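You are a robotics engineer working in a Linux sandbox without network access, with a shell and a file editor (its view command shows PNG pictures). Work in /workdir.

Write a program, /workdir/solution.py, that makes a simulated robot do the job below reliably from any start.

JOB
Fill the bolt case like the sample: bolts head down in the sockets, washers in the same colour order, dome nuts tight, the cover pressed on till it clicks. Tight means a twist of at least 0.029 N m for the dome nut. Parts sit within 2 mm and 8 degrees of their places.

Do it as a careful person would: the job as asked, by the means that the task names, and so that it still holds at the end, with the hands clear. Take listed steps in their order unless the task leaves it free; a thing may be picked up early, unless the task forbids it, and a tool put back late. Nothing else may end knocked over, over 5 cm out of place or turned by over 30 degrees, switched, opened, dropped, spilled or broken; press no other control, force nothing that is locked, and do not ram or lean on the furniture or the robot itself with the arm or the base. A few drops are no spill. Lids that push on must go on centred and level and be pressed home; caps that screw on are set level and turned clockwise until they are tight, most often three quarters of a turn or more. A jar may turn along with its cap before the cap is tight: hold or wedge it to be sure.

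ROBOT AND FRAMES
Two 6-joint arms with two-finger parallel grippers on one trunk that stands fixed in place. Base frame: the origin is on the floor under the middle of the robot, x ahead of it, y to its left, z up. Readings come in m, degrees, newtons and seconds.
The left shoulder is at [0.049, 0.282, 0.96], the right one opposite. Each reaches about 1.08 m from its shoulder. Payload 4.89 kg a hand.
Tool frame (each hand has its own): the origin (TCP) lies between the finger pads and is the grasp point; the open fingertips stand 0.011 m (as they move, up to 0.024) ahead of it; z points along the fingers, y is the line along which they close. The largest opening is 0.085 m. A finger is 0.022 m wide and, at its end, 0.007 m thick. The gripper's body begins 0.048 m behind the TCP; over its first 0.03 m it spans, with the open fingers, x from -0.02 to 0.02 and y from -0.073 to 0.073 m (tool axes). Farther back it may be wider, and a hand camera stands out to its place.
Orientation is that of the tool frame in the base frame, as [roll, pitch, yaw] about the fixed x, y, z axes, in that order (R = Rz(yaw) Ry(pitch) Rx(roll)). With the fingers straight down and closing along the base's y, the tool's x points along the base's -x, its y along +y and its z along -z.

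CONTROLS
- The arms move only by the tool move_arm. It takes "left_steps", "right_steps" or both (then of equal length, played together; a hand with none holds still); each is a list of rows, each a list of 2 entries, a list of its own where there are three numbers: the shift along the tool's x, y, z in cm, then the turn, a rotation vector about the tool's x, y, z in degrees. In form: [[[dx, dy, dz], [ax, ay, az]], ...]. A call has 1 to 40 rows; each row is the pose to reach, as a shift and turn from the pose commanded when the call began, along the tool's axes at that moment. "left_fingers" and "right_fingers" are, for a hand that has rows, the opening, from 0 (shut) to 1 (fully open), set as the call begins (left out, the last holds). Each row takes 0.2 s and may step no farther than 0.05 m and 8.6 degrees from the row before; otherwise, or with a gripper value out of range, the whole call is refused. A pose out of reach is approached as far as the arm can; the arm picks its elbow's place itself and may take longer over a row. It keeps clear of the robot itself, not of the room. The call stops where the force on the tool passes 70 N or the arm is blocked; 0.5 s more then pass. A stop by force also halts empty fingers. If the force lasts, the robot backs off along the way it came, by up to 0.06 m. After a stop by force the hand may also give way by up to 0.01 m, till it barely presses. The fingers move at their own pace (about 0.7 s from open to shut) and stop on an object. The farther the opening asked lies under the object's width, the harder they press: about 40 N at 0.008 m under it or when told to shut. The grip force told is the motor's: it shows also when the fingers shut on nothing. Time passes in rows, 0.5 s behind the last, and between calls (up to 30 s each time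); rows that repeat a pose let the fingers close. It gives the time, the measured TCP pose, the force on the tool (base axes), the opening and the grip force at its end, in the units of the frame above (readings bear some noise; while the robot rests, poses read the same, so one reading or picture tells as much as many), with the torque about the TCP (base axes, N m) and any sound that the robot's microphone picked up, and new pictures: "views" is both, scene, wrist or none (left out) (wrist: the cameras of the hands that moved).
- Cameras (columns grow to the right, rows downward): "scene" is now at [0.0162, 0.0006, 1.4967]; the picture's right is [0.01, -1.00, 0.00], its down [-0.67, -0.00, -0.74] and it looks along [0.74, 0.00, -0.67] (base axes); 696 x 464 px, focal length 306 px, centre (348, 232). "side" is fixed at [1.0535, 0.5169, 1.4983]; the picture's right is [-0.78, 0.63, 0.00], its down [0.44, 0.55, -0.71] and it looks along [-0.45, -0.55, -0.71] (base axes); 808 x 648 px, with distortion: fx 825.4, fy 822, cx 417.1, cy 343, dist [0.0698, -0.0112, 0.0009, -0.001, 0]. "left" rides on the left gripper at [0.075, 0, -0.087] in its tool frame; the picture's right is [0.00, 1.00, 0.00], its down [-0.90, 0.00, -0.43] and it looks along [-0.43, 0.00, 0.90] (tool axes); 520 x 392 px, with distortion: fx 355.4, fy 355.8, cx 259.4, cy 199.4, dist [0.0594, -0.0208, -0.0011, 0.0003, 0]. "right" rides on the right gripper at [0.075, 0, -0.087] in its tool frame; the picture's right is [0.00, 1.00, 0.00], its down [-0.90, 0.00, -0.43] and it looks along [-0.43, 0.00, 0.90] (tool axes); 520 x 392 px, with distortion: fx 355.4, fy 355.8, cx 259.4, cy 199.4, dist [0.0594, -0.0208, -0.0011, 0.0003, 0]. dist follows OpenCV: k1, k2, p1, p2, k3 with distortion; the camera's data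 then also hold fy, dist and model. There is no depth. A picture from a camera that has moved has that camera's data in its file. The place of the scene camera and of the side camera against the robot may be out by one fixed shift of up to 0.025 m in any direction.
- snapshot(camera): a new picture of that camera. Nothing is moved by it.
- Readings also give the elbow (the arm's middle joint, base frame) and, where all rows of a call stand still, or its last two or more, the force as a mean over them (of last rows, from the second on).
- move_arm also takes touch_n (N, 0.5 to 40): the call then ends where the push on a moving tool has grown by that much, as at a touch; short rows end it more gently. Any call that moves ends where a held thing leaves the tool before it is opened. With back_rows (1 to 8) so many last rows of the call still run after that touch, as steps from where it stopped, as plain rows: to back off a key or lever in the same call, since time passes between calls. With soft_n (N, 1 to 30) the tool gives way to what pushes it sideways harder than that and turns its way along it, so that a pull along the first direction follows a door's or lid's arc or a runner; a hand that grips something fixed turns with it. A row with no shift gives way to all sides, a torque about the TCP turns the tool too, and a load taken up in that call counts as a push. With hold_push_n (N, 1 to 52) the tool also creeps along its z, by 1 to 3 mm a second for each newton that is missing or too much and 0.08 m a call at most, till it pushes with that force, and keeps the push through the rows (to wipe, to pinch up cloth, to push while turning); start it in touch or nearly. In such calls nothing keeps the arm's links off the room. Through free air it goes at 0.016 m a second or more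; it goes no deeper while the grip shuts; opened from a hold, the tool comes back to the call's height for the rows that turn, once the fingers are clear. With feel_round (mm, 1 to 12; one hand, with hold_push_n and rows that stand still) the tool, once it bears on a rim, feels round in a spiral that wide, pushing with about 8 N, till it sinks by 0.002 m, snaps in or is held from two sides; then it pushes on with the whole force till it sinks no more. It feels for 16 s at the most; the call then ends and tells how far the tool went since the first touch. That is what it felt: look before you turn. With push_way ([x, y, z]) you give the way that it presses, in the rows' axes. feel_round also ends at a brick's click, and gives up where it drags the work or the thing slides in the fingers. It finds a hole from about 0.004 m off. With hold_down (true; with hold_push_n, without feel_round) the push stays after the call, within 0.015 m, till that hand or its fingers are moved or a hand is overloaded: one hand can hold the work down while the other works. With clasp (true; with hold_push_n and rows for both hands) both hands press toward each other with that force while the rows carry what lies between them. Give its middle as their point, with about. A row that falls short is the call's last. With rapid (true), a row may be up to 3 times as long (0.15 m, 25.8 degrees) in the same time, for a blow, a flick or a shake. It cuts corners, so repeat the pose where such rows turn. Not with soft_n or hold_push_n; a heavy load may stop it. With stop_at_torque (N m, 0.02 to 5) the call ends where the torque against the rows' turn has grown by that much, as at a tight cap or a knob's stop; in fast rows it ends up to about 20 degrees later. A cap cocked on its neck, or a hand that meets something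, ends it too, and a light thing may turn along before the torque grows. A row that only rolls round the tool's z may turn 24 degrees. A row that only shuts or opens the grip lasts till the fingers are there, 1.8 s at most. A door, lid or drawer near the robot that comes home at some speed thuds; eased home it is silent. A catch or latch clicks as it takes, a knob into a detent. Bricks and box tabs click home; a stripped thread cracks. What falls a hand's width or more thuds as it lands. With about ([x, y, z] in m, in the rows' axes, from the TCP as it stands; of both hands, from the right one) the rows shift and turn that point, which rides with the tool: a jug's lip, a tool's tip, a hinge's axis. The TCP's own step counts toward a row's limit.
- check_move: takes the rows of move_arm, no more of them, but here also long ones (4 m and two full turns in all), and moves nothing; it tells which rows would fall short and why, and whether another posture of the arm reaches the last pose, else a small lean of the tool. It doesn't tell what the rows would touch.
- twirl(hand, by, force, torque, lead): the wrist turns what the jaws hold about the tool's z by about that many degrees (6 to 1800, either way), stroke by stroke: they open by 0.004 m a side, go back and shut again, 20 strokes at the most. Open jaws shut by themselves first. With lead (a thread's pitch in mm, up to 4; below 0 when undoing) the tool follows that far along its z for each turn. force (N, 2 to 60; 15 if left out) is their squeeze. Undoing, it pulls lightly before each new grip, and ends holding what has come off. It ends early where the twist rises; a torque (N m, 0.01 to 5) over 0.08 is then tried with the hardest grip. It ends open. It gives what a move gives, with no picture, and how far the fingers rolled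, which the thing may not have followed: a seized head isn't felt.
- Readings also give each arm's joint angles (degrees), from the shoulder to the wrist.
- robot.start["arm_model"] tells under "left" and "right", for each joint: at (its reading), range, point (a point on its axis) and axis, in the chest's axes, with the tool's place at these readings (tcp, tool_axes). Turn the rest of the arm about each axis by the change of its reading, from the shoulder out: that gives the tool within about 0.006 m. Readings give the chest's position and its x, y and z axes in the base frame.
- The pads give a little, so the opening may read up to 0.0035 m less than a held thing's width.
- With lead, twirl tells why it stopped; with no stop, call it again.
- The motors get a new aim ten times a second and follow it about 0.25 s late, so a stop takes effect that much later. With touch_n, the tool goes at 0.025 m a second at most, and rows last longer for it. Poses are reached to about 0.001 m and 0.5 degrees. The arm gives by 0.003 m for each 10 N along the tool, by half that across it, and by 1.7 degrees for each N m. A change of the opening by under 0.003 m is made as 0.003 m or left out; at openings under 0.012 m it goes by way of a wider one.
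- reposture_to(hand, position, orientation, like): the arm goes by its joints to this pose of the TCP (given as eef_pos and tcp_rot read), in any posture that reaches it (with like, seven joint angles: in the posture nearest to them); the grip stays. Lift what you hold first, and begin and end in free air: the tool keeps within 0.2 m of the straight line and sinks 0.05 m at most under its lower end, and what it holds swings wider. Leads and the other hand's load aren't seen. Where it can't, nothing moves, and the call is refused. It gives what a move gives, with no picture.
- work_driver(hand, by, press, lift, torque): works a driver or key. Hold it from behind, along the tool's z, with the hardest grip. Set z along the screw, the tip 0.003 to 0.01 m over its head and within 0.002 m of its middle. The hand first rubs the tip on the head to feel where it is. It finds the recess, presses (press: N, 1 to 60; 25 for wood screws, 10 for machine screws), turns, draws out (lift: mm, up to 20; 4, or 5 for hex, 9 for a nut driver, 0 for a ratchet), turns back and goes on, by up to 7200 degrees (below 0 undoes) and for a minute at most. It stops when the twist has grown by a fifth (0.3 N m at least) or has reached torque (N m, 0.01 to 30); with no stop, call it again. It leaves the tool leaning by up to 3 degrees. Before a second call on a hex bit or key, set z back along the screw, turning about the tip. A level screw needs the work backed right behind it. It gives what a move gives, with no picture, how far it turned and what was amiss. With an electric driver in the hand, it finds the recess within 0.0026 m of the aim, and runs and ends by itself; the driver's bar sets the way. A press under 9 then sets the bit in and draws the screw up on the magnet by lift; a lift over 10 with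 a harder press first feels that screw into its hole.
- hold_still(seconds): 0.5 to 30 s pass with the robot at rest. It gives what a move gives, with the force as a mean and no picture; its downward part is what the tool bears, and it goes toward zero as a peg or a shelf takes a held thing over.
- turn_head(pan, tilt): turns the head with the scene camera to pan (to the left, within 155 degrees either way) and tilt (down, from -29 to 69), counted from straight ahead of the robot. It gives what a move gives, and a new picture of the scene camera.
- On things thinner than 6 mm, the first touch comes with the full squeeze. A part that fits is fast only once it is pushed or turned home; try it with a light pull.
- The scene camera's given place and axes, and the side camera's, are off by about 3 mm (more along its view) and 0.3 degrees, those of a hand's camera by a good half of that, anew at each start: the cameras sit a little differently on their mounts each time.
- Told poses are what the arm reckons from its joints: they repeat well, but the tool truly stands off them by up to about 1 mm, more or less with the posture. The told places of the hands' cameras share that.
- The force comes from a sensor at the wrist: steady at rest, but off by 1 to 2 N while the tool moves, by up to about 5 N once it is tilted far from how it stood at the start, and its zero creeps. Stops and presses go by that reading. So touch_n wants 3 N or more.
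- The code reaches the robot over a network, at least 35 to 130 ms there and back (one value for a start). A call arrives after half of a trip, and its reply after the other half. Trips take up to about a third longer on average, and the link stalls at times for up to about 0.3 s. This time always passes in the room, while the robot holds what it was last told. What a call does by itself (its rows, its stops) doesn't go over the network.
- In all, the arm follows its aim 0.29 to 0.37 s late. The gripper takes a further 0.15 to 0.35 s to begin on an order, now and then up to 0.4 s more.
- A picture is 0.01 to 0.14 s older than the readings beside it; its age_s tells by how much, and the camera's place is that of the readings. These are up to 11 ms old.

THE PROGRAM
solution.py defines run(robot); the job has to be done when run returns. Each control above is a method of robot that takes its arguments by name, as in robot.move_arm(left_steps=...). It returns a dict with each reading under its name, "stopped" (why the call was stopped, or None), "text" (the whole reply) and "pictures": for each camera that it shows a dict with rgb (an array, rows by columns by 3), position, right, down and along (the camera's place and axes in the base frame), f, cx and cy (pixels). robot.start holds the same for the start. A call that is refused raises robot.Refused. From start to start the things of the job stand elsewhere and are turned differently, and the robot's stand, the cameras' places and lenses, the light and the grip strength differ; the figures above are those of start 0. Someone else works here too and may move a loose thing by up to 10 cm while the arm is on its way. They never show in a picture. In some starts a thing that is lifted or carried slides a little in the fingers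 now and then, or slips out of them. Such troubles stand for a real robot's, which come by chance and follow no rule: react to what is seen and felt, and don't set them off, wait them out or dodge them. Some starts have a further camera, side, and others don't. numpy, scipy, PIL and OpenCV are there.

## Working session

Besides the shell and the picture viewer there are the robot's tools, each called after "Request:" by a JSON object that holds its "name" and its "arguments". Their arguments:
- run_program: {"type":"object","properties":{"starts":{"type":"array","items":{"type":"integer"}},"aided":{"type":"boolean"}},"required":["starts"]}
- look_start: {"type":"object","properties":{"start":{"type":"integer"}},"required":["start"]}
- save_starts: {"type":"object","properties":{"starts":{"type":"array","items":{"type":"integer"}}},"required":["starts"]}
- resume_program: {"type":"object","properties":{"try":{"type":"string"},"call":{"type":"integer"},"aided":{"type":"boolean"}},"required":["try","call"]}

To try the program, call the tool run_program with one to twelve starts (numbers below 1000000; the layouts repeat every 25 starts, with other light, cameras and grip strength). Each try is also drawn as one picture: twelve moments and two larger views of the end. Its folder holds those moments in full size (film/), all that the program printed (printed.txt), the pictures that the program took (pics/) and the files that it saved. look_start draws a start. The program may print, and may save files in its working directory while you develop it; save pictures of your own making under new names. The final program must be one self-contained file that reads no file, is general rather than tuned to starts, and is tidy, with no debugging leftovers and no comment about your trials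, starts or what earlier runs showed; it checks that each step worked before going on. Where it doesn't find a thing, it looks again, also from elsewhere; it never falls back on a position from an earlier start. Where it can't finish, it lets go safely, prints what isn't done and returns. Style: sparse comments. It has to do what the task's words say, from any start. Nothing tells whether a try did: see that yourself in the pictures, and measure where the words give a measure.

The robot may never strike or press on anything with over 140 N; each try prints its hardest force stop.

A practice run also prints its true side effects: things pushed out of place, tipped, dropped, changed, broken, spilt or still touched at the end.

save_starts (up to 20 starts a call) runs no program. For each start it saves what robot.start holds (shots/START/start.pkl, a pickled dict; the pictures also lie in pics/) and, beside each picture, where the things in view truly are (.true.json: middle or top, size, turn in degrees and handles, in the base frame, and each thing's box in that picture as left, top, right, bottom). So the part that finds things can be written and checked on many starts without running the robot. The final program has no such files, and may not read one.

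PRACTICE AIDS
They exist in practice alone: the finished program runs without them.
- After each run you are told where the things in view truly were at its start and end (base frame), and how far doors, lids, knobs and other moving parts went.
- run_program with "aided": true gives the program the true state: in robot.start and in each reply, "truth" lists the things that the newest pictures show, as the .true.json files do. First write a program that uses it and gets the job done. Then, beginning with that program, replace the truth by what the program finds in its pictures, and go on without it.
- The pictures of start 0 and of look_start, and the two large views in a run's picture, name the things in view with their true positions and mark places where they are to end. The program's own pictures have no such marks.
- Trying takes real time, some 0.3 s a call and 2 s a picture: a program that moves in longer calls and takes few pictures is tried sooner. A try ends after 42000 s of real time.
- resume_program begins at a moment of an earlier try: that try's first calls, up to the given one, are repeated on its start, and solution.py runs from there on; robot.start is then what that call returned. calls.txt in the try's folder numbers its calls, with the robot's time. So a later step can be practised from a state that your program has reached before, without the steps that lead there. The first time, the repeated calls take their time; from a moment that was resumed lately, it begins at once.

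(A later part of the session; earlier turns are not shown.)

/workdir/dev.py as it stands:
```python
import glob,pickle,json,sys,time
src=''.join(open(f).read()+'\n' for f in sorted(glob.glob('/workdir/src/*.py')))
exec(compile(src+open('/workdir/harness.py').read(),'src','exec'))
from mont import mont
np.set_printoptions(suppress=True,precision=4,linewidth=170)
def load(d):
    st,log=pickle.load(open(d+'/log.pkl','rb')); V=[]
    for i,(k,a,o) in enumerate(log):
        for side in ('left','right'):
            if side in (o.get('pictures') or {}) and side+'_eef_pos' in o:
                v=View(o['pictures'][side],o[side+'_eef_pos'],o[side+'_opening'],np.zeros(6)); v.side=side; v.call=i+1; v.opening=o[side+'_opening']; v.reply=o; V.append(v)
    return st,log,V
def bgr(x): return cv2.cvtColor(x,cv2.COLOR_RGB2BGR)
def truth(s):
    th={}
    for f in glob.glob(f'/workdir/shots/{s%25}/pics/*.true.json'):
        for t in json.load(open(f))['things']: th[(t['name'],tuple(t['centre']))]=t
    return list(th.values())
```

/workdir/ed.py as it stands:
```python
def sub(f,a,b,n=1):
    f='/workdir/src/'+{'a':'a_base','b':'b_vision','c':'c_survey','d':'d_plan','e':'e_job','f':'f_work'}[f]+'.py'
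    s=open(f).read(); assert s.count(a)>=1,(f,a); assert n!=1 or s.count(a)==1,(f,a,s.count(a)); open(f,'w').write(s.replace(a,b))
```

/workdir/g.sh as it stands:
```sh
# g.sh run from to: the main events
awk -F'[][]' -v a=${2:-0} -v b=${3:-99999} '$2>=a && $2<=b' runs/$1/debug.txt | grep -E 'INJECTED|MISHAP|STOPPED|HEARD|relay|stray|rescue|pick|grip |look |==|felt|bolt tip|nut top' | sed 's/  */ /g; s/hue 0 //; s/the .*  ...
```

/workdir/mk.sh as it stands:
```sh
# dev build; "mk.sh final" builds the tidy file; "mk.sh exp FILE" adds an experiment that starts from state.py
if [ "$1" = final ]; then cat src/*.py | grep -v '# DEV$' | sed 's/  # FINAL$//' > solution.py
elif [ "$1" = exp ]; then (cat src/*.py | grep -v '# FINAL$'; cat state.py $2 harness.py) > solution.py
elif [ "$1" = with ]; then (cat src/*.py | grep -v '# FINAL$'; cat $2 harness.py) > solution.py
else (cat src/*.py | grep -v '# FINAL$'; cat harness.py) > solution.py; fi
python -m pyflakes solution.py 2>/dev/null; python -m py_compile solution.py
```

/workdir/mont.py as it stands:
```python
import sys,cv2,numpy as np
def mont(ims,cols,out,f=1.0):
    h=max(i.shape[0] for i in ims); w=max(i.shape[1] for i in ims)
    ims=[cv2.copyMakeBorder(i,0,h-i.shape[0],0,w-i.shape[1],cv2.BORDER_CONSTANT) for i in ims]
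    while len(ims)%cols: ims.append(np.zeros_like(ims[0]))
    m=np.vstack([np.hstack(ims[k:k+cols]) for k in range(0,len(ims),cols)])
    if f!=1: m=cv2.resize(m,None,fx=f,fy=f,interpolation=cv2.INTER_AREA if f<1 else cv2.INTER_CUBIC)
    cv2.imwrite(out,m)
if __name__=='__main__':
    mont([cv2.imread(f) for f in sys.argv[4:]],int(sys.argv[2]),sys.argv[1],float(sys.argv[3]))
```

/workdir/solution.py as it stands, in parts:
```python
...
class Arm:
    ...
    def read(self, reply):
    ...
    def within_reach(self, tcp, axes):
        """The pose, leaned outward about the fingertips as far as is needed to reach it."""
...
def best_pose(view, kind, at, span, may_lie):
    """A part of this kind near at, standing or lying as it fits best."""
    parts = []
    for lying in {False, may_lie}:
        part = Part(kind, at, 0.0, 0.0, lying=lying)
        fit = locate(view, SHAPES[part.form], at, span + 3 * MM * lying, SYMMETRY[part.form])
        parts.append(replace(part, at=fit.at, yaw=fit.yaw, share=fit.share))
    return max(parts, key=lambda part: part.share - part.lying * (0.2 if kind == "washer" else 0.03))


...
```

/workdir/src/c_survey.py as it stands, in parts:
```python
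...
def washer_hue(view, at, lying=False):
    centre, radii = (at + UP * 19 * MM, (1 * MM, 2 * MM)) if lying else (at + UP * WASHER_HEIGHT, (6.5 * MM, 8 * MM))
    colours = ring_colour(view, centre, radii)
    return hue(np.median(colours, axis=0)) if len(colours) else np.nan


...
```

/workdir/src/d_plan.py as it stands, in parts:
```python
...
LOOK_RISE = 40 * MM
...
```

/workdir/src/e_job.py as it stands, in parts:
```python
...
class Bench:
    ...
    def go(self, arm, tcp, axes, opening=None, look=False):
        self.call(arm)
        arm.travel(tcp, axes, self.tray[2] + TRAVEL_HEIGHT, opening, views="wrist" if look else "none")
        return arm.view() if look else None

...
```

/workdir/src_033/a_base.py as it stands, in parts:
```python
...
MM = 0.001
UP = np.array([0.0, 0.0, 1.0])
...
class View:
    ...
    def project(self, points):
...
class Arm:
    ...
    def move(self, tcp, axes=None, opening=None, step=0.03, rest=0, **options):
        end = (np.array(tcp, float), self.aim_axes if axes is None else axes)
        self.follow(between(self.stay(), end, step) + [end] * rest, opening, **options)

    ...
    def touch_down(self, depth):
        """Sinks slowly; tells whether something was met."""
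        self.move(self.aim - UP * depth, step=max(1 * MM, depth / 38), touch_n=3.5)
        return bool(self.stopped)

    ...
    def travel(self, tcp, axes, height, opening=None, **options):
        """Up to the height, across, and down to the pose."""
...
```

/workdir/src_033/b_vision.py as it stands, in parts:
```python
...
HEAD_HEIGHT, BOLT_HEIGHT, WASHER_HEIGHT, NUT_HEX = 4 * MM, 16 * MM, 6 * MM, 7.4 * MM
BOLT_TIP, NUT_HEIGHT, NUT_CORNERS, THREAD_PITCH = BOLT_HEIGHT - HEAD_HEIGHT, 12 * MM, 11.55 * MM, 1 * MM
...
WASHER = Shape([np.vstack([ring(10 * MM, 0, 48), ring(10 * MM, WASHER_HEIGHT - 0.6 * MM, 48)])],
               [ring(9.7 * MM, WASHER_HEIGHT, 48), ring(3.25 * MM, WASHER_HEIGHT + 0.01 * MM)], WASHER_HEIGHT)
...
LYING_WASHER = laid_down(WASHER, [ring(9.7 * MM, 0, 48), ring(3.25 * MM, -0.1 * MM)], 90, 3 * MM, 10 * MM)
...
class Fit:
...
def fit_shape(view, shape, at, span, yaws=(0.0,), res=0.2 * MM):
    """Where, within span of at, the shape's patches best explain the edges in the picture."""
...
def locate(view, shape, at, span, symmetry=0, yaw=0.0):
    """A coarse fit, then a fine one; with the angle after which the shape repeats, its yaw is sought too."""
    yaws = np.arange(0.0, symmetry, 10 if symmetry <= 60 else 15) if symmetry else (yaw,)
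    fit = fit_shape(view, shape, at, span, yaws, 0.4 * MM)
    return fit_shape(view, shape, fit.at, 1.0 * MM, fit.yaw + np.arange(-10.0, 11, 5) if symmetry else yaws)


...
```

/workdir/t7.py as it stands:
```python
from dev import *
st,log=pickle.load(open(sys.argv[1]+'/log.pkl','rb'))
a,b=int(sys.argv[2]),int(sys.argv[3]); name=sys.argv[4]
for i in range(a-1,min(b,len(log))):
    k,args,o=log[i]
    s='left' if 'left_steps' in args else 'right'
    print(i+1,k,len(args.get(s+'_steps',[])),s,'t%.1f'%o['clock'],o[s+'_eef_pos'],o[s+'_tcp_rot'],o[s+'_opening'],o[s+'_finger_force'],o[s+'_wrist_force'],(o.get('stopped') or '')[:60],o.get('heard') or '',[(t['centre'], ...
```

```bash
cd /workdir && grep -n 'cover' runs/034_start20/debug.txt | head -20 | cut -c1-160; cat z4.py; python t7.py 034_start20 24 29 cover 2>&1 | cut -c1-250
```

```text
2:[4]       cover cover [814.4  73.5 799.1] yaw -7 sh 0.72 hue 0 b 0.00
28:[17]       cover cover [816.2 110.1 799.1] yaw -6 sh 0.44 hue 0 b 0.00
76:cover [814.4  73.5 799.1] yaw -7 sh 0.72 hue 0 b 0.00
118:[81]       cover cover [829.1 112.2 799.3] yaw -7 sh 0.52 hue 0 b 0.00
138:[99]       cover cover [828.8 111.5 799.3] yaw -7 sh 0.82 hue 0 b 0.00
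285:[339]       cover cover [828.4 111.7 799.3] yaw -7 sh 0.60 hue 0 b 0.00
292:[340]       cover cover [828.8 112.2 799.3] yaw -7 sh 0.65 hue 0 b 0.00
332:[405]       cover cover [828.9 111.7 799.3] yaw -7 sh 0.81 hue 0 b 0.00
373:[479] == set the cover on 1345
374:[480] pick cover [828.9 111.7 799.3] yaw -7 sh 0.82 hue 0 b 0.00 left 32.36 0 10 -96.87 -90.08
375:[481]   look cover [828.5 111.7 799.3] yaw -7 sh 0.63 hue 0 b 0.00
387:[490]   cover [-0.4733 -0.0325  1.0991] [0.9 0.  1.3] bolt(900,64,821 y-154 t0) wash(900,64,820 y105 t0) nut(900,64,829 y97 t0) cove(899,46,825 y-90 t0)
388:[492] == press the cover home 1386
389:[495]   cover top 1.158 bolt(900,26,821 y148 t0) wash(899,26,820 y155 t0) nut(900,26,829 y93 t0) cove(899,46,825 y-90 t0)
from dev import *
ims=[]
for a in sys.argv[1:]:
    d,c=a.split(':'); st,log,V=load(glob.glob('runs/'+d)[0])
    for c in c.split(','):
        v=[v for v in V if v.call==int(c)][0]; im=bgr(v.rgb).copy()
        cv2.putText(im,d+' '+c,(5,20),0,0.6,(0,255,255),2); ims.append(im)
        print(d,c,[(t['centre'],t['yaw']) for t in v.reply.get('truth',[]) if 'cover' in t['name']])
    del log,V
mont(ims,3 if len(ims)>4 else 2,'v/a.png',1)
Traceback (most recent call last):
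  File "/workdir/t7.py", line 2, in <module>
    st,log=pickle.load(open(sys.argv[1]+'/log.pkl','rb'))
                       ~~~~^^^^^^^^^^^^^^^^^^^^^^^^^^^^^
FileNotFoundError: [Errno 2] No such file or directory: '034_start20/log.pkl'
```

```bash
cd /workdir && python z4.py 034_start20:4,17,18,25,35,40 && python t7.py runs/034_start20 24 29 cover 2>&1 | cut -c1-250; cat dev.py | head -40
```

```text
034_start20 4 [([0.813, 0.072, 0.817], -97.0)]
034_start20 17 [([0.813, 0.072, 0.817], -97.0)]
034_start20 18 [([0.813, 0.072, 0.817], -97.0)]
034_start20 25 [([0.813, 0.072, 0.817], -97.0)]
034_start20 35 [([0.829, 0.112, 0.817], -97.0)]
034_start20 40 [([0.829, 0.112, 0.817], -97.0)]
24 move_arm 19 left t105.5 [0.8403, 0.1956, 0.9692] [-179.7, 0.1, 173.4] 0.0853 0.1 [-0.1, -0.1, -1.0]   [([0.813, 0.072, 0.817], -97.0, 0)]
25 move_arm 6 left t107.6 [0.8404, 0.1957, 0.8993] [-179.8, 0.1, 173.4] 0.0853 0.1 [0.2, -0.4, 0.7]   [([0.813, 0.072, 0.817], -97.0, 0)]
26 move_arm 6 left t111.6 [0.8413, 0.1913, 0.8552] [-180.0, 0.5, 173.3] 0.0 31.0 [-2.2, -0.8, 28.9]   [([0.827, 0.112, 0.816], -97.0, 0)]
27 move_arm 2 left t113.0 [0.8419, 0.1913, 0.8561] [-180.0, 0.8, 173.2] 0.0 30.6 [-5.4, 0.8, 12.1] stopped in row 2 (left hand): the force on the tool passed i  [([0.828, 0.112, 0.817], -97.0, 0)]
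28 move_arm 15 left t114.5 [0.8433, 0.1912, 0.8574] [179.9, 1.0, 173.2] 0.0 31.5 [0.0, 0.2, 0.8] stopped in row 4 (left hand): the force on the tool changed   [([0.829, 0.112, 0.817], -97.0, 0)]
29 move_arm 21 left t121.2 [0.7802, 0.2864, 0.8977] [-180.0, 0.1, 70.0] 0.0853 0.1 [0.0, 0.5, 0.0]   [([0.829, 0.112, 0.817], -97.0, 0)]
import glob,pickle,json,sys,time
src=''.join(open(f).read()+'\n' for f in sorted(glob.glob('/workdir/src/*.py')))
exec(compile(src+open('/workdir/harness.py').read(),'src','exec'))
from mont import mont
np.set_printoptions(suppress=True,precision=4,linewidth=170)
def load(d):
    st,log=pickle.load(open(d+'/log.pkl','rb')); V=[]
    for i,(k,a,o) in enumerate(log):
        for side in ('left','right'):
            if side in (o.get('pictures') or {}) and side+'_eef_pos' in o:
                v=View(o['pictures'][side],o[side+'_eef_pos'],o[side+'_opening'],np.zeros(6)); v.side=side; v.call=i+1; v.opening=o[side+'_opening']; v.reply=o; V.append(v)
    return st,log,V
def bgr(x): return cv2.cvtColor(x,cv2.COLOR_RGB2BGR)
def truth(s):
    th={}
    for f in glob.glob(f'/workdir/shots/{s%25}/pics/*.true.json'):
        for t in json.load(open(f))['things']: th[(t['name'],tuple(t['centre']))]=t
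    return list(th.values())
```

View /workdir/v/a.png

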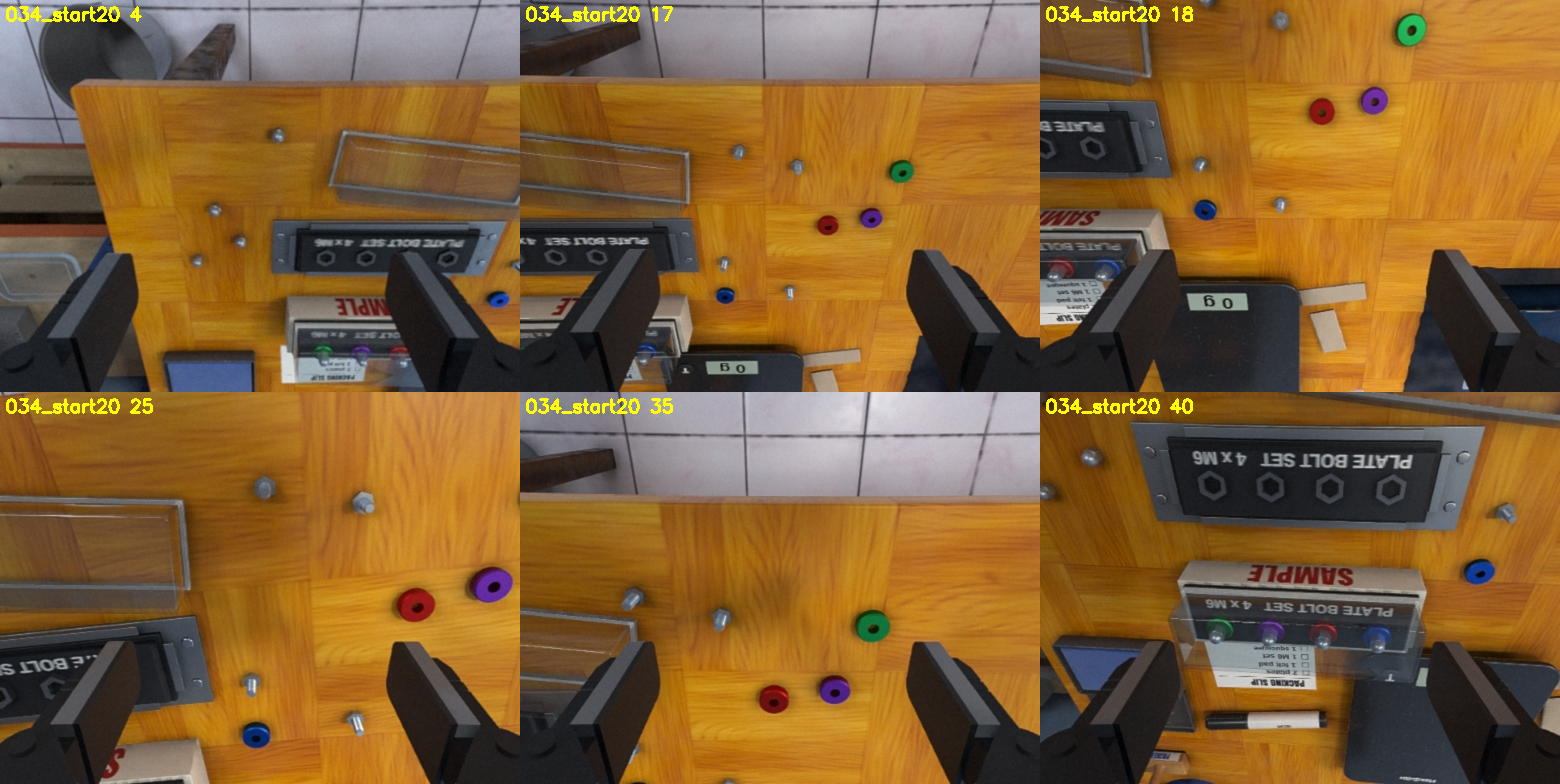

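```bash
cd /workdir && python - <<'E'
from ed import sub
sub('e','''            self.go(arm, tcp + UP * 0.01, axes, 0)
        else:
            arm.travel(tcp + UP * 0.01, axes, tcp[2] + 0.015, 0)
        arm.move(tcp, rest=1)
        met = arm.touch_down(above + below)
''','''            self.go(arm, tcp + UP * LOOK_RISE, axes, 0)
        else:
            arm.travel(tcp + UP * 0.01, axes, tcp[2] + 0.015, 0)
        arm.move(tcp, step=4 * MM, rest=1, touch_n=6)
        met = not arm.stopped and arm.touch_down(above + below)
''')
E
sh g.sh 034_start16 0 99999 150 | awk '/INJECTED/{f=1} f' | head -70
```

```text
[43] INJECTED DROP bolt row 8 of 18 at [38.5 74.4 87.9]
[47] stray areas [0.]
[47] pick bolt [911.8 191.3 799.6] yaw 21 sh 0.86 b 0.89 left 4.919 0 0 -54.16 -44.92
[48] look bolt [911. 190.7 799.6] yaw 23 sh 0.71 b 0.27
[51] grip 5.5 35.1 [ 0.1608 0.3833 -0.5158] bolt(911,191,808 y-94 t0)
[52] STOPPED stopped in row 6 (left hand): the held thing left the tool; the commanded pose is now the measured one
[52] MISHAP the left arm stopped in row 6 (left hand): the held thing left the tool; the commanded pose is now the measured one
[54] stray areas [0.]
[54] pick bolt [908.9 -82. 800.2] yaw 5 sh 0.88 b 0.81 right 11.88 2 5 80.41 45.08
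[56] look bolt [907. -81.9 800.2] yaw 35 sh 0.67 b 0.26
[59] grip 5.1 34.7 [-0.5397 -0.002 -0.0934] bolt(906,-81,808 y97 t0)
[68] bolt tip 12.19 bolt(800,-12,821 y32 t0)
[68] == bolt 2 260.5
[70] pick bolt [847.6 -7.1 799.6] yaw 44 sh 0.89 b 0.98 left 23.34 4 10 -0.6701 -14.92
[71] look bolt [847.3 -5.6 799.6] yaw 43 sh 0.69 b 0.33
[74] grip 5.5 35.1 [-0.1654 -0.4687 0.447 ] bolt(847,-6,808 y161 t0)
[75] MISHAP the bolt slid in the fingers
[80] pick bolt [847.2 -6.1 799.6] yaw 43 sh 0.89 b 0.33 left 22.08 4 10 -2.231 -14.92
[81] look bolt [847.5 -5.8 799.6] yaw 44 sh 0.72 b 0.33
[84] grip 5.1 34.6 [0.1738 0.1593 0.047 ] bolt(847,-6,808 y163 t1)
[93] bolt tip 12.01 bolt(799,26,821 y149 t0)
[93] == bolt 3 322.8
[95] relay to [ 0.6694 -0.0749 0.7999] -120
[95] pick lying bolt [917.9 205.8 799.6] yaw 45 sh 0.67 b 0.18 left 12.12 0 0 44.6 -120
[96] look lying bolt [917.5 205.3 799.6] yaw 44 sh 0.55 b 0.18
[101] grip 11.7 36.9 [ 0.6443 -0.0162 -0.8696] bolt(920,207,804 y44 t101)
[107] pick lying bolt [669.1 -74.8 799.6] yaw -120 sh 0.67 b 0.18 left 11.63 1.2 -55 -120.1 -120.1
[113] grip 5.5 34.6 [-0.4873 0.1272 -0.2905] bolt(667,-78,804 y-118 t101)
[118] pick bolt [671.7 -71.4 799.6] yaw -120 sh 0.67 b 0.18 left 1.651 0 0 -44.85 -14.92
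[119] look bolt [672.9 -68.9 799.6] yaw 2 sh 0.73 b 0.25
[122] grip 5.1 34.5 [-0.0604 -0.4627 0.2842] bolt(672,-69,808 y59 t0)
[131] bolt tip 11.88 bolt(800,64,821 y88 t0)
[131] == bolt 4 437.5
[132] stray areas [0.]
[163] pick bolt [ 793.2 -225.4 800.2] yaw 17 sh 0.49 b 0.00 right 6.167 2 5 2.384 15.08
[164] look lying bolt [ 786.3 -225.7 800.2] yaw 274 sh 0.43 b 0.09
[164] MISHAP the bolt was a lying bolt at 274 degrees
[166] pick lying bolt [ 786.3 -225.7 800.2] yaw 274 sh 0.49 b 0.85 right 11.49 1.2 -55 -85.64 -85.64
[169] MISHAP the bolt was not where it had been
[171] stray areas [0.]
[202] pick bolt [ 793.4 -225.7 800.2] yaw 15 sh 0.49 b 0.00 right 6.207 2 5 15.39 30.08
[203] look lying bolt [ 800.6 -227. 800.2] yaw 267 sh 0.22 b 0.02
[204] MISHAP the bolt was not where it had been
[206] stray areas [0.]
[239] pick bolt [ 793.4 -225.2 800.2] yaw 16 sh 0.51 b 0.00 right 6.25 2 5 1.424 15.08
[241] look lying nut [ 784.7 -225.2 800.2] yaw 87 sh 0.39 b -0.06
[241] MISHAP the bolt was a lying nut at 87 degrees
[243] pick lying bolt [ 784.7 -225.2 800.2] yaw 87 sh 0.51 b 0.00 right 10.58 1.2 -55 87.44 87.44
[246] MISHAP the bolt was not where it had been
[248] stray areas [0.]
[279] pick bolt [ 793.5 -225.6 800.2] yaw 17 sh 0.47 b 0.00 right 6.162 2 5 2.429 15.08
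[280] look lying bolt [ 787. -218. 800.2] yaw 80 sh 0.40 b 0.08
[281] MISHAP the bolt was not where it had been
[283] stray areas [0.]
[314] pick bolt [ 793.4 -225. 800.2] yaw 16 sh 0.48 b 0.00 right 6.251 2 5 16.3 30.08
[315] look lying nut [ 800.2 -222.7 800.2] yaw 86 sh 0.30 b -0.09
[316] MISHAP the bolt was not where it had been
[318] stray areas [0.]
[351] pick bolt [ 793.5 -225.5 800.2] yaw 16 sh 0.49 b 0.00 right 6.255 2 5 1.346 15.08
[353] look lying nut [ 786.2 -217.7 800.2] yaw 270 sh 0.38 b -0.08
[353] MISHAP the bolt was a lying nut at 270 degrees
[355] pick lying bolt [ 786.2 -217.7 800.2] yaw 270 sh 0.49 b 0.00 right 12.16 1.2 -55 -90.31 -90.31
[358] MISHAP the bolt was not where it had been
[360] stray areas [0.]
[393] pick bolt [ 793.5 -225.4 800.2] yaw 18 sh 0.47 b 0.00 right 6.128 2 5 2.841 15.08
[395] look lying nut [ 786.6 -217.7 800.2] yaw 268 sh 0.33 b -0.05
[395] MISHAP the bolt was a lying nut at 268 degrees
[397] pick lying bolt [ 786.6 -217.7 800.2] yaw 268 sh 0.47 b 0.00 right 12.33 1.2 -55 -91.69 -91.69
[400] MISHAP the bolt was not where it had been
[402] stray areas [0.]
```

```bash
cd /workdir && cat > t21.py <<'E'
from dev import *
d=sys.argv[1]; P=np.array(eval(sys.argv[2])); a,b=int(sys.argv[3]),int(sys.argv[4])
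st,log,V=load('runs/'+d)
ims=[];keep=[]
for v in V:
    if a<=v.call<=b:
        u=v.project(P)
        if 40<u[0]<480 and 40<u[1]<350:
            keep.append(v)
            x,y=int(u[0]),int(u[1]); im=cv2.resize(bgr(v.rgb)[y-40:y+40,x-40:x+40],None,fx=3,fy=3,interpolation=cv2.INTER_CUBIC)
            cv2.putText(im,str(v.call),(5,20),0,0.6,(0,255,255),2); ims.append(im)
mont(ims[:18],6,'v/a.png',1)
for v in keep: v.reply={k:x for k,x in v.reply.items() if k!='pictures'}
pickle.dump([vars(v) for v in keep],open('v/keep_%s.pkl'%d,'wb'))
print([v.call for v in keep])
E
python t21.py 034_start16 "[.845,.183,.805]" 40 170
```

```text
[43, 44, 45, 46, 47, 48, 51, 52, 53, 54, 70, 94, 95, 96, 101, 132, 133, 137, 140, 142, 143, 144, 146, 147, 151, 152, 154, 156, 157, 159, 160, 161, 166]
```

View /workdir/v/a.png

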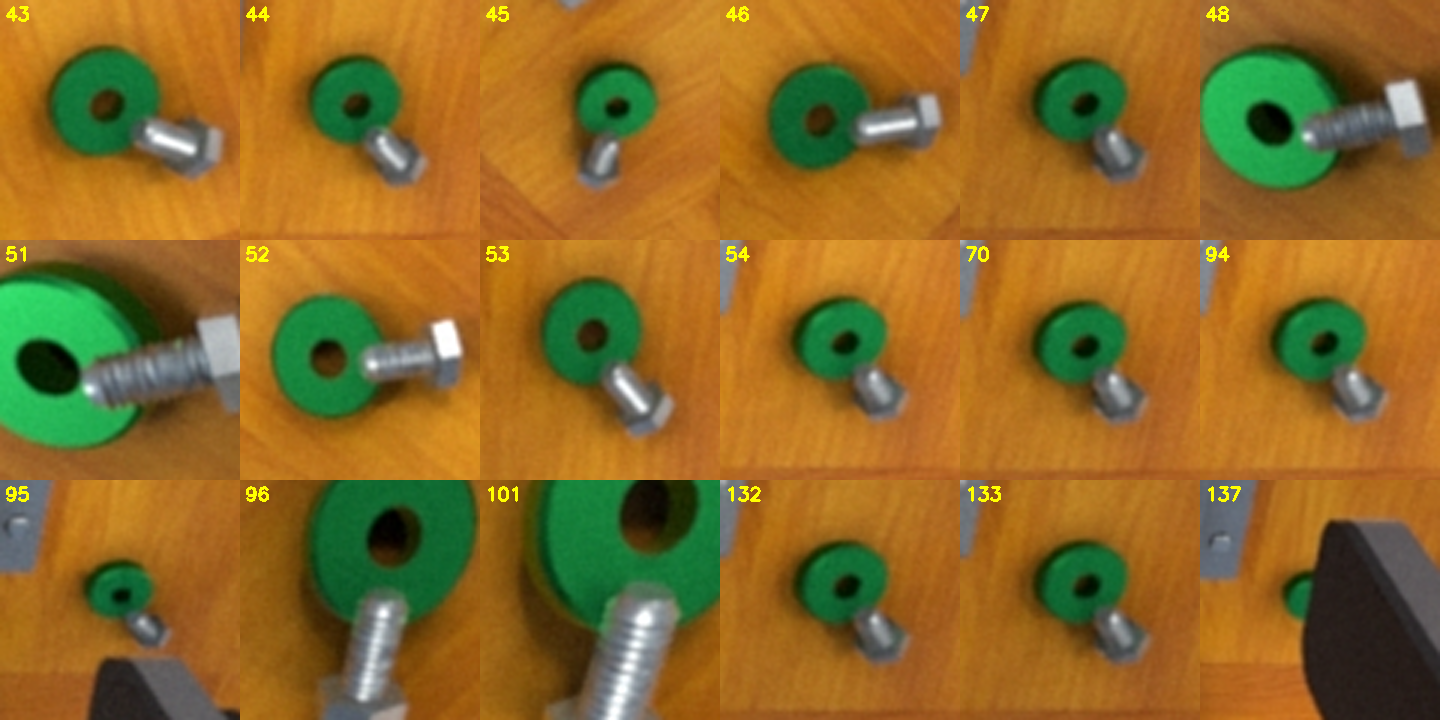

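```bash
cd /workdir && sh g.sh 034_start13 0 99999 150 | tail -32 | head -24; python t21.py 034_start13 "[.923,-.002,.805]" 0 9999 >/dev/null; n=$(sh g.sh 034_start13 0 99999 150 | grep MISHAP | tail -3 | sed 's/^\[\([0-9]*\).*/\1/' | tr '\n' ',' | sed 's/,$//'); python z4.py 034_start13:$n
```

```text
[106] STOPPED stopped in row 8 (left hand): the held thing left the tool; the commanded pose is now the measured one
[106] MISHAP the left arm stopped in row 8 (left hand): the held thing left the tool; the commanded pose is now the measured one
[109] stray areas [0.]
[110] MISHAP a washer lies where the fingers can't take it
[111] stray areas [0.]
[116] MISHAP a washer lies where the fingers can't take it
[117] stray areas [0.]
[122] relay to [0.7198 0.0247 0.7995] -180
[122] pick lying washer [921.3 -2.1 798.7] yaw 92 sh 0.61 hue 134 b 0.00 left 155.6 -7.5 -40 107.1 -165
[124] look lying washer [922.2 -3.7 800.3] yaw 85 sh 0.63 hue 142 b 0.00
[124] MISHAP there is no room to grip the washer
[126] relay to [0.7198 0.0247 0.7995] -180
[126] pick lying washer [921.5 -2.2 798.7] yaw 92 sh 0.63 hue 140 b 0.00 left 153.6 -7.5 -40 107.4 -165
[128] look lying washer [922. -3.9 800.3] yaw 84 sh 0.65 hue 142 b 0.00
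[128] MISHAP there is no room to grip the washer
[130] MISHAP a washer lies where the fingers can't take it
[131] stray areas [0.]
[136] MISHAP a washer lies where the fingers can't take it
[137] stray areas [0.]
[142] MISHAP a washer lies where the fingers can't take it
[143] stray areas [0.]
[148] relay to [0.7198 0.0247 0.7995] -180
[148] pick lying washer [920.7 -2.2 798.7] yaw 94 sh 0.63 hue 137 b 0.00 left 56.8 5 20 -70.91 15
[150] look washer [922.3 -6. 800.3] yaw 0 sh 0.15 hue 113 b 0.00
034_start13 153 [([0.855, 0.052, 0.817], 20.0)]
034_start13 162 [([0.855, 0.052, 0.817], 20.0)]
034_start13 164 [([0.855, 0.052, 0.817], 20.0)]
```

View /workdir/v/a.png

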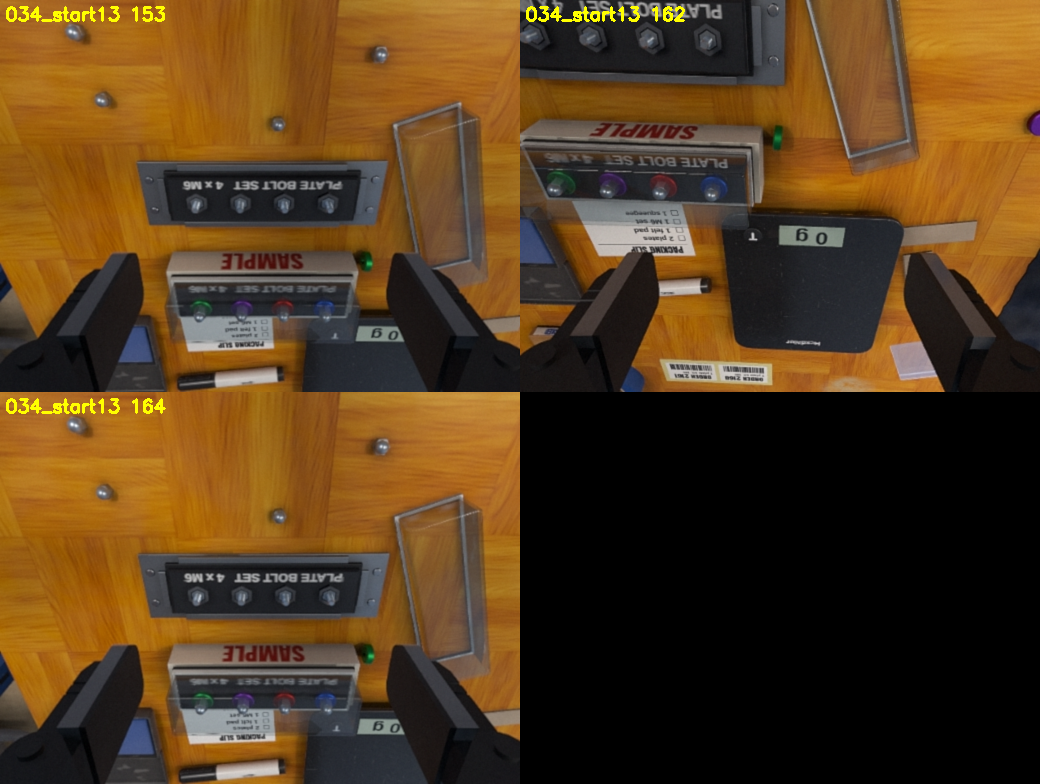

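```bash
cd /workdir && sh g.sh 034_start13 95 107 150;  sh g.sh 034_start13 148 99999 150; python z4.py 034_start13:124,150
```

```text
[98] bolt tip 12.02 bolt(850,-48,821 y90 t0)
[98] == washer 1 270.8
[100] pick washer [966.7 96. 796.9] yaw 0 sh 0.66 hue 145 b 0.00 left 29.56 5 20 0 -30
[102] look washer [966.6 96. 800.3] yaw 0 sh 0.43 hue 147 b 0.00
[105] grip 20.1 43 [0.2208 0.0551 0.5354] wash(968,97,803 y-19 t0)
[106] HEARD thud
[106] STOPPED stopped in row 8 (left hand): the held thing left the tool; the commanded pose is now the measured one
[106] MISHAP the left arm stopped in row 8 (left hand): the held thing left the tool; the commanded pose is now the measured one
[148] relay to [0.7198 0.0247 0.7995] -180
[148] pick lying washer [920.7 -2.2 798.7] yaw 94 sh 0.63 hue 137 b 0.00 left 56.8 5 20 -70.91 15
[150] look washer [922.3 -6. 800.3] yaw 0 sh 0.15 hue 113 b 0.00
[151] MISHAP the washer was not where it had been
[153] MISHAP a washer lies where the fingers can't take it
[154] stray areas [0.]
[159] relay to [0.7198 0.0247 0.7995] -180
[159] pick lying washer [921.2 -1.9 798.7] yaw 94 sh 0.60 hue 135 b 0.00 left 56.2 5 20 -71.4 15
[161] look washer [922.1 -5.8 800.3] yaw 0 sh 0.16 hue 113 b 0.00
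[162] MISHAP the washer was not where it had been
[164] MISHAP a washer lies where the fingers can't take it
034_start13 124 [([0.855, 0.052, 0.817], 20.0)]
034_start13 150 [([0.855, 0.052, 0.817], 20.0)]
```

View /workdir/v/a.png

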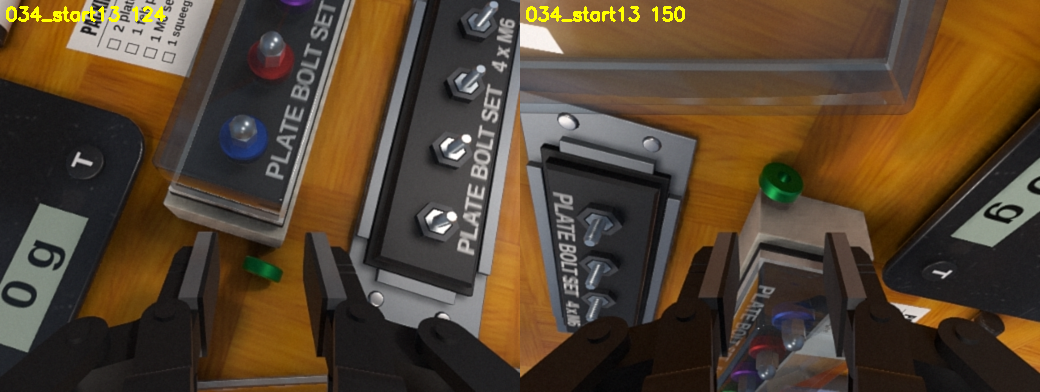

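```bash
cd /workdir && cat > t22.py <<'E'
from dev import *
st,log,V=load('runs/034_start13')
for v in V:
    if v.call in (124,128,150,161):
        at=np.array([.921,-.002,.8003])
        f=locate(v,LYING_WASHER,at,8*MM,180); g=locate(v,WASHER,at,5*MM)
        h=fit_shape(v,LYING_WASHER,at,3*MM,94+np.arange(-10.,11,5))
        print(v.call,f,washer_hue(v,f.at,True),'\n   ',g,'\n   ',h)
E
python t22.py; grep -m1 sample runs/034_start13/debug.txt; grep -A2 -m1 '] tray' runs/034_start13/debug.txt; python - <<'E'
import json,glob
for f in glob.glob('/workdir/shots/13/pics/*.true.json'):
    for t in json.load(open(f))['things']:
        if 'sample' in t['name'] : print(t)
E
```

```text
124 Fit(at=array([ 0.9219, -0.0042,  0.8003]), yaw=84.859604164958, energy=0.0027342883737766425, share=0.604588) 142.33572936116101 
    Fit(at=array([ 0.9155, -0.0043,  0.8003]), yaw=0.0, energy=0.0008260146732883072, share=0.22845799) 
    Fit(at=array([ 0.9221, -0.0043,  0.8003]), yaw=84.0, energy=0.002814474087670902, share=0.62817407)
128 Fit(at=array([ 0.9217, -0.0043,  0.8003]), yaw=84.34595912694931, energy=0.002769804759577811, share=0.6308774) 142.10103314282028 
    Fit(at=array([ 0.9152, -0.0044,  0.8003]), yaw=0.0, energy=0.0007454701697698883, share=0.21070425) 
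    Fit(at=array([ 0.9217, -0.0044,  0.8003]), yaw=84.0, energy=0.002911179786829148, share=0.6690509)
150 Fit(at=array([ 0.9227, -0.0032,  0.8003]), yaw=79.75856475532055, energy=0.0013071810732677926, share=0.2813221) 142.41091053102505 
    Fit(at=array([ 0.9227, -0.0056,  0.8003]), yaw=0.0, energy=0.0006089162189425263, share=0.15192756) 
    Fit(at=array([ 0.9225, -0.0032,  0.8003]), yaw=84.0, energy=0.0012759367254948366, share=0.27349937)
161 Fit(at=array([ 0.9228, -0.0032,  0.8003]), yaw=79.53423880040646, energy=0.0013515201398778133, share=0.28666532) 143.18819340123778 
    Fit(at=array([ 0.9226, -0.0055,  0.8003]), yaw=0.0, energy=0.000626548371488969, share=0.153989) 
    Fit(at=array([ 0.9226, -0.0032,  0.8003]), yaw=84.0, energy=0.0013173869569895057, share=0.27866185)
[31] sample [ 0.9437 -0.1051  0.7987] [ 144.6  -99.4   -4.9 -134.1]
[31] tray
[ 0.8499 -0.1053  0.7995]
0.07189
{'name': 'finished sample', 'centre': [0.945, -0.105, 0.834], 'size': [0.18, 0.056, 0.068], 'yaw': -90.0, 'tilt': 0, 'foot_top_z': [0.8, 0.868], 'box': [37, 336, 171, 502]}
{'name': 'finished sample', 'centre': [0.945, -0.105, 0.834], 'size': [0.18, 0.056, 0.068], 'yaw': -90.0, 'tilt': 0, 'foot_top_z': [0.8, 0.868], 'box': [328, 194, 371, 217]}
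{'name': 'finished sample', 'centre': [0.945, -0.105, 0.834], 'size': [0.18, 0.056, 0.068], 'yaw': -90.0, 'tilt': 0, 'foot_top_z': [0.8, 0.868], 'box': [261, 358, 401, 400]}
{'name': 'finished sample', 'centre': [0.945, -0.105, 0.834], 'size': [0.18, 0.056, 0.068], 'yaw': -90.0, 'tilt': 0, 'foot_top_z': [0.8, 0.868], 'box': [-10, 355, 106, 402]}
```

```bash
cd /workdir && cat > t23.py <<'E'
from dev import *
import re
from multiprocessing import Pool
cv2.setNumThreads(1)
def one(d):
    st,log,V=load(d); out=[]
    for l in open(d+'/debug.txt'):
        m=re.match(r'\[(\d+)\]\s+look washer \[(.*?)\]',l)
        if m:
            v=[v for v in V if v.call==int(m[1])][0]; at=np.array(m[2].split(),float)/1000
            out.append((locate(v,WASHER,at,5*MM).share,locate(v,LYING_WASHER,at,8*MM,180).share))
    return out
with Pool(3) as p: r=np.array(sum(p.map(one,sorted(glob.glob('runs/031_start*/'))+sorted(glob.glob('runs/034_start*/'))),[]))
o=np.argsort(-r[:,1]/r[:,0]); print(len(r)); print(r[o[:8]].round(2).tolist()); print(np.sort(r[:,0])[:8])
E
python t23.py
```

```text
86
[[0.019999999552965164, 0.05000000074505806], [0.20000000298023224, 0.2800000011920929], [0.1899999976158142, 0.27000001072883606], [0.4699999988079071, 0.4000000059604645], [0.41999998688697815, 0.36000001430511475], [0.3199999928474426, 0.25], [0.4399999976158142, 0.33000001311302185], [0.5, 0.36000001430511475]]
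[0.0218 0.1941 0.1974 0.3225 0.3776 0.3786 0.381  0.3916]
```

```bash
cd /workdir && python - <<'E'
from ed import sub
sub('e','self.go(arm, tcp + UP * LOOK_RISE, axes, 0)','self.go(arm, *arm.within_reach(tcp + UP * LOOK_RISE, axes), 0)')
sub('e','arm.move(tcp, step=4 * MM, rest=1, touch_n=6)','arm.move(tcp, axes, step=4 * MM, rest=1, touch_n=6)')
sub('c','(0.2 if kind == "washer" else 0.03)','(part.share / 4 if kind == "washer" else 0.03)')
E
sh mk.sh final; grep -nE 'dbg|DEV|FINAL|truth|print\(|open\(|pickle' solution.py; awk 'length>120' solution.py | wc -l; wc -l solution.py; grep -n '#' solution.py; cp -r src src_035; python - <<'E'
import re,ast
s=open('/workdir/solution.py').read()
names=set()
for n in ast.walk(ast.parse(s)):
    if isinstance(n,(ast.FunctionDef,ast.ClassDef)): names.add(n.name)
    if isinstance(n,ast.Name) and isinstance(n.ctx,ast.Store): names.add(n.id)
    if isinstance(n,ast.Attribute) and isinstance(n.ctx,ast.Store): names.add(n.attr)
    if isinstance(n,ast.arg): names.add(n.arg)
print([x for x in names if len(re.findall(r'\b'+x+r'\b',s))<2]); print(len(re.findall(r'\.energy',s)))
E
```

```text
1593:        print("The case is filled and closed.")
1595:        print(f"Stopped: {trouble}. Not done: {', '.join(name for name, _ in steps)}.")
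0
1596 solution.py
16:# The robot
270:# The things; heights are over the table
696:# How much of the edges a shape has to explain: to be found from afar, and to be confirmed from close by
901:# By kind: the way a lying part is taken, and the lean at which it then stands nearly upright
916:# Places to look at, from the tray; all but the first two of an arm are used only while something is missing
1109:# By kind: what is there before it, the height over the collar at which it meets that, and at which it ends
1113:# The radius and the height over the collar of what a socket is filled with, from the collar itself on
1161:    # Taking and putting down
1233:            # From so low down the kinds can't be told apart.
1302:        # Edges behind the part can feign a slide, so after two mishaps the touch decides.
1385:    # Filling the sockets
1532:    # The cover
['run', '__bool__', 'NUT_CORNERS']
0
```

```bash
cd /workdir && python - <<'E'
from ed import sub
sub('b','BOLT_TIP, NUT_HEIGHT, NUT_CORNERS, THREAD_PITCH = BOLT_HEIGHT - HEAD_HEIGHT, 12 * MM, 11.55 * MM, 1 * MM','BOLT_TIP, NUT_HEIGHT, THREAD_PITCH = BOLT_HEIGHT - HEAD_HEIGHT, 12 * MM, 1 * MM')
sub('b','''    energy: float
''','')
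sub('b','''    energy = float(scores[k, i, j])
    return Fit(at + np.append((shift - reach) * res, 0), yaw, energy * res**2 / pixel, energy / (total + 1e-9))''','''    return Fit(at + np.append((shift - reach) * res, 0), yaw, float(scores[k, i, j]) / (total + 1e-9))''')
E
sh mk.sh final; rm -rf src_035; cp -r src src_035; df -h /workdir | tail -1
```

```text
/dev/vda        252G  5.5G   76G   7% /
```

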